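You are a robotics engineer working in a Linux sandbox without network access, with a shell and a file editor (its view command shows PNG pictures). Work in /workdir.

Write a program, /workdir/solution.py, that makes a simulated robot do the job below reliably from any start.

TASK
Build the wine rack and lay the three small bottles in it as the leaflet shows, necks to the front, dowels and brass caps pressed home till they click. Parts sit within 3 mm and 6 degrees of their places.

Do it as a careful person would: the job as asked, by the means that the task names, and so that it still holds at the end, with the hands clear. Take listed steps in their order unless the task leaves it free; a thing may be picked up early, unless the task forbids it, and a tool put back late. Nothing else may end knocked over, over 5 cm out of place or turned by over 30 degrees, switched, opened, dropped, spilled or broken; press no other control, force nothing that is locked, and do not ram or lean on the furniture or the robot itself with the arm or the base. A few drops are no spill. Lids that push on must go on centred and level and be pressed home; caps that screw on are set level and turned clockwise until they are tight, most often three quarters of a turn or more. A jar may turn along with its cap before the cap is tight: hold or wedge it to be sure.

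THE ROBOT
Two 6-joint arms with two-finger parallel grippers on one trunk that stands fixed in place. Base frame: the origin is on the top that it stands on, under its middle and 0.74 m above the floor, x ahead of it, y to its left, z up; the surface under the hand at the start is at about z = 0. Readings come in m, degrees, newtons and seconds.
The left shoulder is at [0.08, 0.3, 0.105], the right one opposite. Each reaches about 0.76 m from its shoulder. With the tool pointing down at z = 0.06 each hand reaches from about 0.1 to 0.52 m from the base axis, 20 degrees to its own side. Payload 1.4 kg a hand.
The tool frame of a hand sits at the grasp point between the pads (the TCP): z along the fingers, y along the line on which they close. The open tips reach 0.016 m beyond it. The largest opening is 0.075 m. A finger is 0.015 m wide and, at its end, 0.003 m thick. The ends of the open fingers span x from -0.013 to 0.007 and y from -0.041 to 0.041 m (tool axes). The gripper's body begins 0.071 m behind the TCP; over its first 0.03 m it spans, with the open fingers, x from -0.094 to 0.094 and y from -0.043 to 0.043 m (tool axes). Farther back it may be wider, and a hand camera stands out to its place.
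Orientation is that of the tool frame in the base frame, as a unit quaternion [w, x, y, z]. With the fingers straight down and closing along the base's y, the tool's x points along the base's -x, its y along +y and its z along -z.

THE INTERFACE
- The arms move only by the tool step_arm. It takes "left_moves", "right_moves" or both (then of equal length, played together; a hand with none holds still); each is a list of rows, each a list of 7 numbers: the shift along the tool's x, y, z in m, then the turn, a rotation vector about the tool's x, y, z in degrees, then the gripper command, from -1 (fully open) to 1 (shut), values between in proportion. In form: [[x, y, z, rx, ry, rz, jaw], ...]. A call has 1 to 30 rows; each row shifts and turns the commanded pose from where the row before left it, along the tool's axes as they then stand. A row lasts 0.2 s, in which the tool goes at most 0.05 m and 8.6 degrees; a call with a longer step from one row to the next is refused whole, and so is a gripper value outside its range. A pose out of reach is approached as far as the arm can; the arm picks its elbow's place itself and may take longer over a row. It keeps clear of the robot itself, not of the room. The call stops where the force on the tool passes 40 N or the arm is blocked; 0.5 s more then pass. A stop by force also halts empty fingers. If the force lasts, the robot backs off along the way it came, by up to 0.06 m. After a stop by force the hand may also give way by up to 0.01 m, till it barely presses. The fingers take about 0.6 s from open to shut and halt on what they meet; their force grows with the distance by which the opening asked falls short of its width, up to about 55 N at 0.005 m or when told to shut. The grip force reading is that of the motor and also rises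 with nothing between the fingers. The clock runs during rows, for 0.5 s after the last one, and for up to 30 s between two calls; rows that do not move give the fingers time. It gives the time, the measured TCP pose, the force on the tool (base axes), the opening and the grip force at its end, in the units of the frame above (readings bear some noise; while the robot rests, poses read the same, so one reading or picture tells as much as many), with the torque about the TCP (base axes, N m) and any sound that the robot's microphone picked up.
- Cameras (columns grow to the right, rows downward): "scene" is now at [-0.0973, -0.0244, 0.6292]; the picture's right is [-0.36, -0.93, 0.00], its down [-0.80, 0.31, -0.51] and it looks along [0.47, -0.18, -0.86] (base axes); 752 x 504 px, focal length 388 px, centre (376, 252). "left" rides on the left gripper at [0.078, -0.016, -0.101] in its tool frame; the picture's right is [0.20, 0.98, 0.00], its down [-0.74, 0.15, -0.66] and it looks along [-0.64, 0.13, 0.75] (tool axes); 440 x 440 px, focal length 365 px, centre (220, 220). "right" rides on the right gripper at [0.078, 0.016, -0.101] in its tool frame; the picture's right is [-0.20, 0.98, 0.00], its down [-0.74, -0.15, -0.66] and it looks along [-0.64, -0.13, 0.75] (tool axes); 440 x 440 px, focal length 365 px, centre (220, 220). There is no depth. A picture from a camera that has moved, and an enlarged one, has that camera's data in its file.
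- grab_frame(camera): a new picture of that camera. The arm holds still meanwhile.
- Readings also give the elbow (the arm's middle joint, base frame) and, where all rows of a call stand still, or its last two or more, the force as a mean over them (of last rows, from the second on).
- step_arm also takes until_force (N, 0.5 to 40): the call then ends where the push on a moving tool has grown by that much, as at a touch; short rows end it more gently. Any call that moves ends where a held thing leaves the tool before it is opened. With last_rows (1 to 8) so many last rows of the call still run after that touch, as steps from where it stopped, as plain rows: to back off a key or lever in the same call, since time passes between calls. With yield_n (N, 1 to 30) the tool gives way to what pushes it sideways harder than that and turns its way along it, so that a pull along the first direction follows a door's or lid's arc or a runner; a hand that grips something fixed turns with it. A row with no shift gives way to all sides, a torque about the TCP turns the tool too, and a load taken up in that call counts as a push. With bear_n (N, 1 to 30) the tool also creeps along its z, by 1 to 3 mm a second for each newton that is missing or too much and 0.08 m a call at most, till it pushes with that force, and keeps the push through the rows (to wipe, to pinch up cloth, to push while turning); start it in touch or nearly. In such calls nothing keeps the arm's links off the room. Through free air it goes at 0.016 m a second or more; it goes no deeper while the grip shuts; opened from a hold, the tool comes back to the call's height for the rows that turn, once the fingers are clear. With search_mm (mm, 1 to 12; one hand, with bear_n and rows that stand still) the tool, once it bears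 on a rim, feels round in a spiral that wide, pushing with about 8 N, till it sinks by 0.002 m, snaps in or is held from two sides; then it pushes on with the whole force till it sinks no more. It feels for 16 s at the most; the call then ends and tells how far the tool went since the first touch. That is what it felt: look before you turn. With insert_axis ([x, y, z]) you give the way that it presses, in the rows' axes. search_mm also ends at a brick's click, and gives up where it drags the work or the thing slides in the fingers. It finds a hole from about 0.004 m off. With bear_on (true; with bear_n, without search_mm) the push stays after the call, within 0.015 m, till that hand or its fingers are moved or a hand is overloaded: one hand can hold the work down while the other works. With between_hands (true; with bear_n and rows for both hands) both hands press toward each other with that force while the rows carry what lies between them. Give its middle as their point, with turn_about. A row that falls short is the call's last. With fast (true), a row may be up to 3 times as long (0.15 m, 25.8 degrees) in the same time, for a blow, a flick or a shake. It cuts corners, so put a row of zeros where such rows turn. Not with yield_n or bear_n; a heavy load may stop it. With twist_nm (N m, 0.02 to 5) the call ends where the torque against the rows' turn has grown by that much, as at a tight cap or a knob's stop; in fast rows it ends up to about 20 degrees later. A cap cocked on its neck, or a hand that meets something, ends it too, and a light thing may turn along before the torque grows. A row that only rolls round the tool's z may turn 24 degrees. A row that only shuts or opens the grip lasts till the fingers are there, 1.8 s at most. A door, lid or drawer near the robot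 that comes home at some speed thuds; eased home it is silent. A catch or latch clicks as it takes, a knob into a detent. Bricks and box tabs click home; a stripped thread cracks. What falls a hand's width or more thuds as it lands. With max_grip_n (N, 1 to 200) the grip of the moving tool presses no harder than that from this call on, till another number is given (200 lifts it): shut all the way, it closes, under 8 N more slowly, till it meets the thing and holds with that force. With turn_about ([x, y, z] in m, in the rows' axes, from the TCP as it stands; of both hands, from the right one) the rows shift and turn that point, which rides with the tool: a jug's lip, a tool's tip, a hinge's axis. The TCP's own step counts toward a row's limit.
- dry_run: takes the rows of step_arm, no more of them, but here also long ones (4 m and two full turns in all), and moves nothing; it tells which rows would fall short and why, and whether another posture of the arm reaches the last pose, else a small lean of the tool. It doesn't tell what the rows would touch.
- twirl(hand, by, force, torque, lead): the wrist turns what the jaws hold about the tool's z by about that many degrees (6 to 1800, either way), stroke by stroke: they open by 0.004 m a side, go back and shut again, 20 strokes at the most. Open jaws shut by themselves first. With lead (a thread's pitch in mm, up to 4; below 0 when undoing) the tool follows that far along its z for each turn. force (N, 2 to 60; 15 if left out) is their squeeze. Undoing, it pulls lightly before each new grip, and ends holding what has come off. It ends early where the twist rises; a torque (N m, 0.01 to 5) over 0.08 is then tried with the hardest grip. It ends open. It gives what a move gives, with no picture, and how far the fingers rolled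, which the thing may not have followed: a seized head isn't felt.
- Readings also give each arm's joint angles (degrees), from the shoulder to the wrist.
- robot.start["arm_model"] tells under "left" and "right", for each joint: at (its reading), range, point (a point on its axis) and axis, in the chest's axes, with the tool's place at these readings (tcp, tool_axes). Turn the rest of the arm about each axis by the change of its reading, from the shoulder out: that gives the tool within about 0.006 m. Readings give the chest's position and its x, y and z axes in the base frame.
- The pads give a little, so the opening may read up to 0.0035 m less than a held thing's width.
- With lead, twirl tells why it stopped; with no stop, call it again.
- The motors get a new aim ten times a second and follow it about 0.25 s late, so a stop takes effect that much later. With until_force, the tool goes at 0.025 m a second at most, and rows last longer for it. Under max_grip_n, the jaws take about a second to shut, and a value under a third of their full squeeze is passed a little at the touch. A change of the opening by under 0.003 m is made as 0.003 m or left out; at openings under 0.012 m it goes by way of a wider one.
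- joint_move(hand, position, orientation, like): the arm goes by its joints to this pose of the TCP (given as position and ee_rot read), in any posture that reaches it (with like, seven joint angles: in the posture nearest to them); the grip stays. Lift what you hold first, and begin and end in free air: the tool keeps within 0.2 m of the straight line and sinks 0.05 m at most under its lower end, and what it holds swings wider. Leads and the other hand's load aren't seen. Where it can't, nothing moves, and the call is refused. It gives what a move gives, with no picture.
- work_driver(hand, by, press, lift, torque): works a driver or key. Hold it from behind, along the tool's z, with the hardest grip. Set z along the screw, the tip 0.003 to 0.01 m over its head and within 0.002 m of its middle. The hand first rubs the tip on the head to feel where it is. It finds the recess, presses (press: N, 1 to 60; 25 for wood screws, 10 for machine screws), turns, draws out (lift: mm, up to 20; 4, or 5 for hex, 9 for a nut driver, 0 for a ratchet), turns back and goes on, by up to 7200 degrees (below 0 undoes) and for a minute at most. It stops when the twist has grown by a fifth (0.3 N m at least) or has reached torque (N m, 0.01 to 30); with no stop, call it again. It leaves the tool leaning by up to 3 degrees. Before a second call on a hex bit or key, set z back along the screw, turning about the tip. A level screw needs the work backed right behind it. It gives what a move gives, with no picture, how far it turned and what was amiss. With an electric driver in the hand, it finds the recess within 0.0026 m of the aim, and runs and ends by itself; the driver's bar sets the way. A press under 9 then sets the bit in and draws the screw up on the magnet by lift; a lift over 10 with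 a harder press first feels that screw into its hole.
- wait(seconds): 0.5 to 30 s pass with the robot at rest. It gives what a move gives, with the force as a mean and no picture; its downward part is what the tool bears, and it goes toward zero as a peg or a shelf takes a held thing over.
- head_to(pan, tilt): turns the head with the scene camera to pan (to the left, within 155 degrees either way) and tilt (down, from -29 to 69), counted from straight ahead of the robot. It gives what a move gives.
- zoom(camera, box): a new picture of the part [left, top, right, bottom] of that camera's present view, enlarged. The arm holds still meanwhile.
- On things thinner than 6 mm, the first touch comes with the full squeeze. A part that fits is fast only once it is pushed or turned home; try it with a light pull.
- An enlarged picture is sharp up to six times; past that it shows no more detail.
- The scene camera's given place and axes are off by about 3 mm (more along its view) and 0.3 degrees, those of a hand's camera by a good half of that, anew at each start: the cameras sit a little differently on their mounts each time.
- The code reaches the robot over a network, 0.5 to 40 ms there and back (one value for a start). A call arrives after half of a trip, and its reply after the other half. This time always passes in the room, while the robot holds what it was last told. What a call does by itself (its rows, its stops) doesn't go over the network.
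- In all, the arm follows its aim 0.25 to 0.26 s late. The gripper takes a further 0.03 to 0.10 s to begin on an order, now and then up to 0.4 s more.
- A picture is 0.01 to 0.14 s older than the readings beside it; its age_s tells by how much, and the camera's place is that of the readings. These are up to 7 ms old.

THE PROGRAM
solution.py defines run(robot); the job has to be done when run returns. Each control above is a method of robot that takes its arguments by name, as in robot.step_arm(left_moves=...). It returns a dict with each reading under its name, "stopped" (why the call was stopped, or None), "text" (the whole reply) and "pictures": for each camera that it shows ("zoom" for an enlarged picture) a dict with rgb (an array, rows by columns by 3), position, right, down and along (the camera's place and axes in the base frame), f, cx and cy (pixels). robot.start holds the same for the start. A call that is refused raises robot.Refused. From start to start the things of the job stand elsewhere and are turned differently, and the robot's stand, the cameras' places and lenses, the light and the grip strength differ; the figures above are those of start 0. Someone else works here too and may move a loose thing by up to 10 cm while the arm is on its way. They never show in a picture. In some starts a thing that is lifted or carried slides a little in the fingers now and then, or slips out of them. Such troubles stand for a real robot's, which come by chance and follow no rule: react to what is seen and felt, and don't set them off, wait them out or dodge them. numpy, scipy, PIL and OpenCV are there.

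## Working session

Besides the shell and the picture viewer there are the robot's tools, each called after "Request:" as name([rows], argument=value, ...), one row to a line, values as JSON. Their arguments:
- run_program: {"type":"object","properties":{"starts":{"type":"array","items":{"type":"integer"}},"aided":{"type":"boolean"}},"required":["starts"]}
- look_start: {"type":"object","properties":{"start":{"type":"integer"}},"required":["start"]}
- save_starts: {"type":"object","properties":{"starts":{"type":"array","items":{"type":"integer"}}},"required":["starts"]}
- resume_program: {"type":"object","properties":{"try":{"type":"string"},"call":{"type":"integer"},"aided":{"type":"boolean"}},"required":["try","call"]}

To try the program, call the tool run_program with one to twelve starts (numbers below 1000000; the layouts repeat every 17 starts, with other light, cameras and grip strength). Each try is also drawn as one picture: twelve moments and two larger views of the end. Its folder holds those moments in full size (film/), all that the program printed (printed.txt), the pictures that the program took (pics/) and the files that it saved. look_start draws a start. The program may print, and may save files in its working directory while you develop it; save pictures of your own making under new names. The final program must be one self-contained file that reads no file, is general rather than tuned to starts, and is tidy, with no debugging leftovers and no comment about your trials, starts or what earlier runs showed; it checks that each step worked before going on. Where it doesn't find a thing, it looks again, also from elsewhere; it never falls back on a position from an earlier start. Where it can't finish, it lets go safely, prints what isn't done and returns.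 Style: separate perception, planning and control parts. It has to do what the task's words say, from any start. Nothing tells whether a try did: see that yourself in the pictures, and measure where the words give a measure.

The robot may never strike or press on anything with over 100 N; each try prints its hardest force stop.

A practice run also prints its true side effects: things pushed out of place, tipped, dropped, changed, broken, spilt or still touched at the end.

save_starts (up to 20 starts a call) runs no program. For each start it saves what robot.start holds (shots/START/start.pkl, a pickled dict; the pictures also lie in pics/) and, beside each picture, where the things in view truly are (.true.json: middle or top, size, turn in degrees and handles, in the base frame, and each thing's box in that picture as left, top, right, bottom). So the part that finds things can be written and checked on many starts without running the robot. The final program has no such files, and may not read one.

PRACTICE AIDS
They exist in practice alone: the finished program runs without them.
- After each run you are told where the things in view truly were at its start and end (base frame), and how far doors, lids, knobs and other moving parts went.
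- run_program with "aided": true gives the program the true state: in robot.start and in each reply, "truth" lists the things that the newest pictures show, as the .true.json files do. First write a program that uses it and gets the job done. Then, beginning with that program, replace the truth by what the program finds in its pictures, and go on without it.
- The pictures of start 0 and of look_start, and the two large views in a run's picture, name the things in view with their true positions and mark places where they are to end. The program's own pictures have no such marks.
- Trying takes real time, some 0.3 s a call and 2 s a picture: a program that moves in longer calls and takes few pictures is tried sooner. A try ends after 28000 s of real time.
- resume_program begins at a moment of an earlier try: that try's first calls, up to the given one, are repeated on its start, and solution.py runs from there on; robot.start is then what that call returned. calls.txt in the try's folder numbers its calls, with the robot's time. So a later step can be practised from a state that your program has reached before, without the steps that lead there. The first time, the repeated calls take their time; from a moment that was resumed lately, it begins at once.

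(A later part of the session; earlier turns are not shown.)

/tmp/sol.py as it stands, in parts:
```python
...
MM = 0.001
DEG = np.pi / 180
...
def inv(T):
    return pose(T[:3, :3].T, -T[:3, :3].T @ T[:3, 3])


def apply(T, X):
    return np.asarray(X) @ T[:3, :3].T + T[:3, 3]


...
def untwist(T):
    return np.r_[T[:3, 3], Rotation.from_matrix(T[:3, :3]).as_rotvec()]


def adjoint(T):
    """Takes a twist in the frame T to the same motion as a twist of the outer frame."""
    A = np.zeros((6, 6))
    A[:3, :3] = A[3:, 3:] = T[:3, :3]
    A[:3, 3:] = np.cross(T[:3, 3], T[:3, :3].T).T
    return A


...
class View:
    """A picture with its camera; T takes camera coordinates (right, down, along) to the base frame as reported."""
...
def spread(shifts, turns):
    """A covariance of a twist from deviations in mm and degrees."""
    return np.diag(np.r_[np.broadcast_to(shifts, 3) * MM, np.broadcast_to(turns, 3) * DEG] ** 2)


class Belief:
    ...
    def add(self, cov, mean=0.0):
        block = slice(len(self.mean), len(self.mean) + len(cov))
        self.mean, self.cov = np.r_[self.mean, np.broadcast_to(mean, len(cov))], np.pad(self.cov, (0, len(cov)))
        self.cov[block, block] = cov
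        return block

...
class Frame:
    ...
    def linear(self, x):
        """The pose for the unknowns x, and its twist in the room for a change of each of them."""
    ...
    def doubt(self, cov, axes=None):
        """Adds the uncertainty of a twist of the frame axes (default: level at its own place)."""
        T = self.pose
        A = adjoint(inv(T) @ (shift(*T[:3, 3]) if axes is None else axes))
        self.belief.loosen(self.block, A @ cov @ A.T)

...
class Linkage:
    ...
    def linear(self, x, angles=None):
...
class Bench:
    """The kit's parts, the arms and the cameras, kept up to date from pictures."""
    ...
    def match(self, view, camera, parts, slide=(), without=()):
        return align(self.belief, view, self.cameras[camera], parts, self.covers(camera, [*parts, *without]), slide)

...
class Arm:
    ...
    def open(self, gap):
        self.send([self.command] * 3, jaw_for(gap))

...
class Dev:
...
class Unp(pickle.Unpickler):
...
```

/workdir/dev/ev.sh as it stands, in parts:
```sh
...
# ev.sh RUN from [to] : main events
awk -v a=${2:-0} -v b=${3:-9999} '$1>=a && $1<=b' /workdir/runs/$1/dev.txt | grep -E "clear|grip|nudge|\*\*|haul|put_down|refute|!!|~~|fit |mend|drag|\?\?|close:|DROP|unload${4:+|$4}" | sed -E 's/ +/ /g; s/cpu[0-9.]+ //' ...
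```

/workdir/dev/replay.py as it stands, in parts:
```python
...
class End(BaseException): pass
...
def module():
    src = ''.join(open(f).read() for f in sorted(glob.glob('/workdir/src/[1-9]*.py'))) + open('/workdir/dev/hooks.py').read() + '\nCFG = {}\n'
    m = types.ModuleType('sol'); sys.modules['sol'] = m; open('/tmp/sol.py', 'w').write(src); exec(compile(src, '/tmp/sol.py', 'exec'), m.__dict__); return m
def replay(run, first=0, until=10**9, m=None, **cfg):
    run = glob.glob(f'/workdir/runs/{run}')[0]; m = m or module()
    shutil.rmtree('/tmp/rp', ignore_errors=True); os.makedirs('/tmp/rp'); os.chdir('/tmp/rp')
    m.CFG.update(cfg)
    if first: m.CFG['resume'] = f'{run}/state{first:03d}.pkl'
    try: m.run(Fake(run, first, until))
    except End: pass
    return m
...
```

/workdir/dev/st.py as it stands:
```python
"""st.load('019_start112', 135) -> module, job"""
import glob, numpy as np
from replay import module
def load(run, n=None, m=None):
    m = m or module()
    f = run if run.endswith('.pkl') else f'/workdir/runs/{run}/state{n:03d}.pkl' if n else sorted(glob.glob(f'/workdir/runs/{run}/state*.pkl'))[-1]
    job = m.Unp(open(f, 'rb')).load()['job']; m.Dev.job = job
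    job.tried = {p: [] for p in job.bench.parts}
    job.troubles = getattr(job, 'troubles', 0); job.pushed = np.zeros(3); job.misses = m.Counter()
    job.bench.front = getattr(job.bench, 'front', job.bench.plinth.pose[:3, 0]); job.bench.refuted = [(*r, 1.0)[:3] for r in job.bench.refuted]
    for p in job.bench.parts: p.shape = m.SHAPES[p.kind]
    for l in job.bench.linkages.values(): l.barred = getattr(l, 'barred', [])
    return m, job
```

```bash
cd /workdir/dev; cat > w4.py <<'E'
"""collects the refit situations of a replay (needs src as of that run)"""
import sys, pickle, numpy as np
from replay import *
m = module()
refit = m.Bench.refit; want = set(map(int, sys.argv[2:])); done = set()
def hook(self, view, camera, part):
    if m.Dev.n in want - done:
        done.add(m.Dev.n)
        pickle.dump((self, m.View(view.rgb, view.f, view.c, view.T), camera, part), open('/tmp/refit_%s_%d.pkl' % (sys.argv[1], m.Dev.n), 'wb'))
        if done == want: raise End()
    return refit(self, view, camera, part)
m.Bench.refit = hook
replay(sys.argv[1], 0, m=m)
print(done)
E
time python w4.py 035_start567 234 267 272 350 369 387 404 426
cat > w5.py <<'E'
import sys, glob, numpy as np
from replay import module
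m = module(); DEG, MM = m.DEG, m.MM
for f in sorted(glob.glob('/tmp/refit_035_start567*.pkl')):
    bench, view, camera, part = m.Unp(open(f, 'rb')).load()
    mean, cov = bench.belief.mean.copy(), bench.belief.cov.copy(); axes = part.parent.pose; P0 = part.pose
    out = []
    for s, swing in ((0, 0), (0.7, 0), (1.3, 0), (5, 0), (12, 0), (2.5, 5), (2.5, -5), (2.5, 10), (2.5, -10)):
        bench.belief.mean, bench.belief.cov = mean.copy(), cov.copy()
        bench.belief.mean[part.block] += m.adjoint(m.inv(part.pose) @ axes)[:, 4] * swing * DEG
        part.doubt(m.spread([s, 0.1, s], [0.2, 2 * s, 0.2]), axes)
        t = bench.match(view, camera, [part], [part]); d = m.untwist(m.inv(axes) @ part.linear(t.mean)[0] @ m.inv(P0) @ axes)
        out.append('%.2f (%.1f %.1f %.1f)' % (t.support[part], d[0] / MM, d[2] / MM, d[4] / DEG))
    print(f[-7:-4], *out, sep=' | ')
E
python w5.py
```

```text
Trouble: the low back rail is not where it was.
Trouble: the low back rail is not where it was.
Trouble: the plinth is not where it was.
Trouble: the low back rail does not go in.
{387, 234, 267, 426, 272, 369, 404, 350}
234 | 0.41 (-0.8 -0.2 2.4) | 0.44 (-1.8 -1.1 0.8) | 0.47 (-1.6 -1.8 1.3) | 0.50 (1.0 -5.5 5.2) | 0.49 (1.2 -5.9 5.3) | 0.49 (1.8 -3.1 6.9) | 0.48 (-1.4 -2.2 1.6) | 0.77 (-4.9 -1.2 9.8) | 0.38 (-2.0 -0.7 -2.2)
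267 | 0.44 (-0.4 -0.1 -0.5) | 0.45 (-0.6 0.0 -0.6) | 0.52 (-1.1 -1.0 -4.0) | 0.78 (-4.1 -1.0 7.1) | 0.78 (-4.1 -1.0 7.1) | 0.78 (-4.0 -1.1 7.1) | 0.50 (-1.2 -0.9 -4.4) | 0.78 (-3.9 -1.2 7.1) | 0.51 (-1.6 -0.4 -5.2)
272 | 0.23 (-0.0 0.0 -0.0) | 0.22 (-0.0 -0.1 0.1) | 0.23 (-0.0 -0.8 1.9) | 0.30 (3.3 -5.7 5.5) | 0.30 (4.6 -7.2 6.3) | 0.32 (1.4 -3.1 4.3) | 0.27 (1.4 -1.4 -1.1) | 0.71 (-1.5 -2.0 10.3) | 0.22 (2.1 -0.8 -5.0)
350 | 0.88 (-0.7 -0.0 -0.5) | 0.90 (-1.0 0.4 -0.6) | 0.90 (-1.2 0.7 -1.0) | 0.90 (-1.3 1.0 -1.4) | 0.90 (-1.4 1.0 -1.4) | 0.90 (-1.3 0.8 -1.1) | 0.90 (-1.3 1.0 -1.4) | 0.90 (-1.2 0.7 -0.9) | 0.89 (-1.4 1.0 -1.6)
369 | 0.83 (0.0 -0.0 -0.0) | 0.90 (0.0 0.2 -1.0) | 0.92 (-0.0 0.4 -1.3) | 0.92 (-0.1 0.5 -1.5) | 0.92 (-0.1 0.5 -1.5) | 0.92 (-0.0 0.4 -1.3) | 0.92 (-0.1 0.5 -1.6) | 0.91 (-0.0 0.3 -1.2) | 0.93 (-0.1 0.6 -1.8)
387 | 0.80 (-0.0 -0.0 -0.1) | 0.90 (0.0 0.1 -1.4) | 0.92 (-0.0 0.3 -1.8) | 0.92 (-0.1 0.5 -2.0) | 0.92 (-0.1 0.5 -2.0) | 0.92 (-0.0 0.4 -1.8) | 0.92 (-0.1 0.5 -2.1) | 0.92 (-0.0 0.3 -1.7) | 0.93 (-0.1 0.5 -2.2)
404 | 0.82 (0.0 -0.1 -0.1) | 0.91 (0.1 0.2 -1.2) | 0.92 (0.1 0.4 -1.4) | 0.93 (0.0 0.5 -1.6) | 0.93 (0.0 0.5 -1.6) | 0.92 (0.1 0.4 -1.4) | 0.93 (0.0 0.5 -1.7) | 0.92 (0.1 0.4 -1.3) | 0.93 (0.0 0.5 -1.9)
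426 | 0.67 (-0.1 -0.0 -0.1) | 0.84 (0.3 0.1 -2.3) | 0.88 (0.2 0.5 -3.0) | 0.89 (0.2 0.6 -3.5) | 0.90 (0.2 0.6 -3.5) | 0.89 (0.2 0.6 -3.2) | 0.90 (0.2 0.6 -3.6) | 0.89 (0.2 0.6 -3.0) | 0.90 (0.2 0.6 -3.8)
real	1m11.805s
user	1m22.578s
sys	0m1.993s
```

```bash
cd /workdir; awk '$1>=262 && $1<=345' runs/031_start468/dev.txt | sed -E 's/ +/ /g; s/cpu[0-9.]+ //' | cut -c1-150 | head -60; cd dev; python - <<'E'
import numpy as np, glob
from st import load
m = None
for run, ns in (('031_start468', None), ('035_start567', (180, 331, 437, 531, 583, 612))):
    states = sorted(glob.glob(f'/workdir/runs/{run}/state*.pkl'))
    for f in states:
        n = int(f[-7:-4])
        if (ns and min(abs(n - k) for k in ns) < 25) or (not ns and 170 < n < 400):
            m, job = load(f, m=m); P = m.inv(job.bench.plinth.pose)
            print(run, n, *[(m.apply(P @ p.part.pose, [0, 0, .048])[:2] * 1e3 - p.local[:2, 3] * 1e3).round(1) for p in job.bench.steps[0] if p.part])
E
```

```text
262 354s look right f364 n8 low_neck 0.75 d[-0.4 -2. -0.8]
262 354s inhand [ 0.8 -0.2 18.3] lean 20.0 roll -0.0 err [ 3.2 -1.6 -0.7]
262 354s fit right place(low neck rail 0 -60)
265 358s look right f364 n9 low_neck 0.75
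265 358s inhand [ 0.9 -0.2 18.4] lean 20.0 roll -0.0 err [ 2.5 -2.9 -0.1]
265 358s thread right place(low neck rail 0 -60) 
267 360s look right f364 n10 low_neck 0.75|post3 0.41
267 360s inhand [ 0.9 -0.3 18.4] lean 20.0 roll -0.1 err [ 2.5 -2.3 -0. ]
268 360s look scene f2150 n4 plinth 0.84|low_neck 0.90|dowel1 0.54|dowel2 0.89
272 364s aim: off 0.6 F [1. 1.7 0.4] gap 23.5 low_neck at [ 0.6 -58. 58.6] ax [ 0.9 -0.6] yaw 0.3 err [ 0.5 -3.8 -0.5]
273 366s land: F [0.3 1.6 9.1] gap 23.5 low_neck at [ 0.3 -58. 51.4] ax [0.2 1.3] yaw -0.2 err [ 1. -3.2 -0.6]
280 373s aim: off 1.2 F [ 4.3 -0.1 1.9] gap 23.5 low_neck at [ 0.4 -57.9 57.1] ax [ 0.1 -0.6] yaw -0.2 err [ 0.6 -3.3 0. ]
281 375s land: F [ 0.8 -0.5 11.8] gap 23.5 low_neck at [ 0.1 -57.6 51.5] ax [-0.4 0.6] yaw -0.2 err [ 1.3 -4.9 -0.6]
284 377s look right f364 n9 low_neck 0.75
284 377s inhand [ 1. -0.1 18.3] lean 20.0 roll 0.0 err [ 2.1 -2.2 -0.7]
285 377s look scene f2150 n5 bottle_board 0.23|plinth 0.85|low_neck 0.89|dowel1 0.67|dowel2 0.56 d[ 0.1 0.5 -0. ]
290 383s aim: off 1.3 F [3.9 2.5 1.4] gap 23.5 low_neck at [ 1.2 -58.5 58.5] ax [ 0.7 -0.4] yaw 0.5 err [ 2. -3.1 0.4]
291 385s land: F [-1. -0.3 8.7] gap 23.5 low_neck at [ 1.4 -59. 51.1] ax [0. 1.4] yaw 0.1 err [ 2. -4.2 0. ]
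298 392s aim: off 1.5 F [1.9 0.4 0.3] gap 23.5 low_neck at [ -1.5 -58.3 57.6] ax [ 0.1 -0.6] yaw -0.3 err [ 1.1 -3.3 0.5]
299 394s land: F [0.1 0.2 6.5] gap 23.5 low_neck at [ 0.2 -58.9 48.9] ax [-1.2 1.1] yaw -0.2 err [ 2. -3.6 -0.2]
302 397s ~~ refit low_neck held 0.71 [-0. -0.2 0.1] [0. 0.7 0.2]
302 397s look right f364 n9 low_neck 0.72
302 397s inhand [ 0.9 -0.2 18.2] lean 20.7 roll -0.1 err [ 2.4 -3.2 -0.4]
303 397s look scene f2150 n4 plinth 0.87|low_neck 0.91|dowel1 0.70|dowel2 0.87
308 402s aim: off 1.4 F [3.6 3.2 1.5] gap 23.5 low_neck at [ 0.2 -58. 57.9] ax [ 0.4 -0.4] yaw 0.3 err [ 1.4 -3. -0.1]
309 404s land: F [-0.5 -0.8 8.5] gap 23.5 low_neck at [ 0.6 -58.7 51.5] ax [-0.4 1.2] yaw 0.4 err [ 1.2 -3.3 0.5]
314 409s aim: off 0.8 F [5.4 0.6 1.2] gap 23.5 low_neck at [ -0. -56.7 57.9] ax [ 0.6 -0.7] yaw 0.2 err [ 1.6 -2.9 -0.2]
315 411s land: F [ 0.4 -4.2 8.7] gap 23.5 low_neck at [ -0.2 -59.2 51. ] ax [-0. 1.4] yaw 0.1 err [ 1.8 -3.5 -0.1]
318 414s look right f364 n10 low_neck 0.67|post3 0.43
318 414s inhand [ 1. -0.1 18.2] lean 20.7 roll 0.0 err [ 2.5 -3. -0.4]
319 414s look scene f2150 n4 plinth 0.81|low_neck 0.91|dowel1 0.44|dowel2 0.33
324 419s aim: off 0.8 F [5.3 1.4 0.7] gap 23.5 low_neck at [ -1.4 -58.2 56.9] ax [ 0.3 -0.6] yaw 0.3 err [ 2.2 -3.4 -0.1]
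325 421s land: F [ 0.1 -2.7 8.6] gap 23.5 low_neck at [ -0.6 -59.6 51.1] ax [-0.5 1.1] yaw 0.2 err [ 2.3 -4. 0. ]
328 424s aim: off 0.8 F [3. 2.2 1.9] gap 23.5 low_neck at [ 0.4 -59.1 57. ] ax [ 0.2 -0. ] yaw 0.0 err [ 1.4 -3.1 0. ]
329 427s land: F [-0.6 0. 8.7] gap 23.5 low_neck at [ -1.5 -59.5 48.4] ax [0.2 1.6] yaw 0.3 err [ 1.6 -3.3 0.4]
330 428s push: 3 F [-0.3 -0.5 -0.1] gap 23.5 low_neck at [ -0.9 -60.6 43.3] ax [-0. 2.2] yaw 0.3 err [ 1.6 -2.8 0.3]
332 432s push: 2 F [-1.3 0.9 3.6] gap 23.5 low_neck at [ 0.8 -59.6 18.4] ax [-0.2 0.3] yaw -0.2 err [ 2.2 -3.5 0.4]
333 433s push: 5 F [-0.3 1.7 6.2] gap 23.5 low_neck at [ 0.8 -59.5 17.5] ax [-0.3 0.4] yaw -0.1 err [ 2.3 -3.5 0.4]
334 435s push: 9 F [ 0.6 0.9 10.4] gap 23.5 low_neck at [ 0.8 -59.5 16.2] ax [-0.4 0.6] yaw -0.1 err [ 2.4 -3.5 0.2]
334 435s seat: F [ 0.6 0.9 10.4] gap 23.5 low_neck at [ 0.8 -59.5 16.2] ax [-0.4 0.6] yaw -0.1 err [ 2.4 -3.5 0.2]
338 439s look right f364 n10 
338 439s fit: low_neck at [ -0.6 -59.7 16.1] ax [-0.6 0.9] yaw -0.2 err [ 2.3 -2. 0.1] plinth err [ 1.8 -2.7 0.2]
338 439s == advance 6 cpu 68 post2 [ 3.2 -2.4 -0.9] dowel3 [ 3. -2.8 1. ] dowel1 [ 2. -4.3 -0.8]
338 439s grip rose[ 370 -559 43] hold(right lean -78 x 7 z 72 slack 9 cost 0.5 head 0 roll 0)
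343 447s look right f364 n5 bottle_board 0.79|rose 0.74|merlot 0.79
031_start468 190 [-0.2 -0.2] [0.2 0.1] [-0.1 -0.1] [0.7 0.6]
031_start468 222 [-0.6 -0.5] [-0.   1.4] [0.2 0.2] [1.5 0.5]
031_start468 238 [-0.4 -0.3] [-0.   1.4] [0.1 0. ] [1.5 0.4]
031_start468 254 [-0.3 -0.1] [-0.   1.4] [ 0.1 -0. ] [1.5 0.4]
031_start468 338 [ 0.6 -0. ] [-0.1  1.4] [-0.3  0.2] [1.4 0.6]
031_start468 365 [-0.   0.2] [0.  1.1] [-0.9  0.2] [1.4 0.6]
031_start468 385 [-0.   0.2] [0.2 1. ] [-0.9  0.3] [1.4 0.5]
035_start567 180 [-0.8  0.5] [0.4 0.9] [0.6 1.1] [-0.1 -0.8]
035_start567 311 [-1.3  0.5] [0.5 0.5] [0.4 0.9] [-0.1 -0.9]
035_start567 437 [-1.9  2.8] [-0.5  3.2] [0.1 0.8] [-0.3 -0.5]
035_start567 540 [-1.9  2.8] [-1.   2.5] [0.  0.8] [-0.4 -0.7]
035_start567 583 [-2.7  0.9] [-1.1  2.3] [-0.1  0.8] [-0.4 -0.7]
035_start567 612 [-2.  -1.9] [0.1 3.7] [0.2 1.1] [ 0.1 -0.2]
```

```bash
cd /workdir; ls; wc -l src/*; diff -r src src_bak14 && echo same
```

```text
__pycache__
dev
layouts.txt
mont.py
pics
runs
shots
solution.py
src
src_bak10
src_bak11
src_bak12
src_bak13
src_bak14
src_bak6
src_bak7
src_bak8
src_bak9
start0
   286 src/10_geometry.py
   185 src/20_models.py
   170 src/30_pictures.py
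   252 src/40_belief.py
   153 src/50_search.py
   321 src/55_bench.py
   463 src/60_plan.py
   242 src/70_arm.py
    53 src/75_eyes.py
   336 src/80_skills.py
   253 src/90_job.py
  2714 total
same
```

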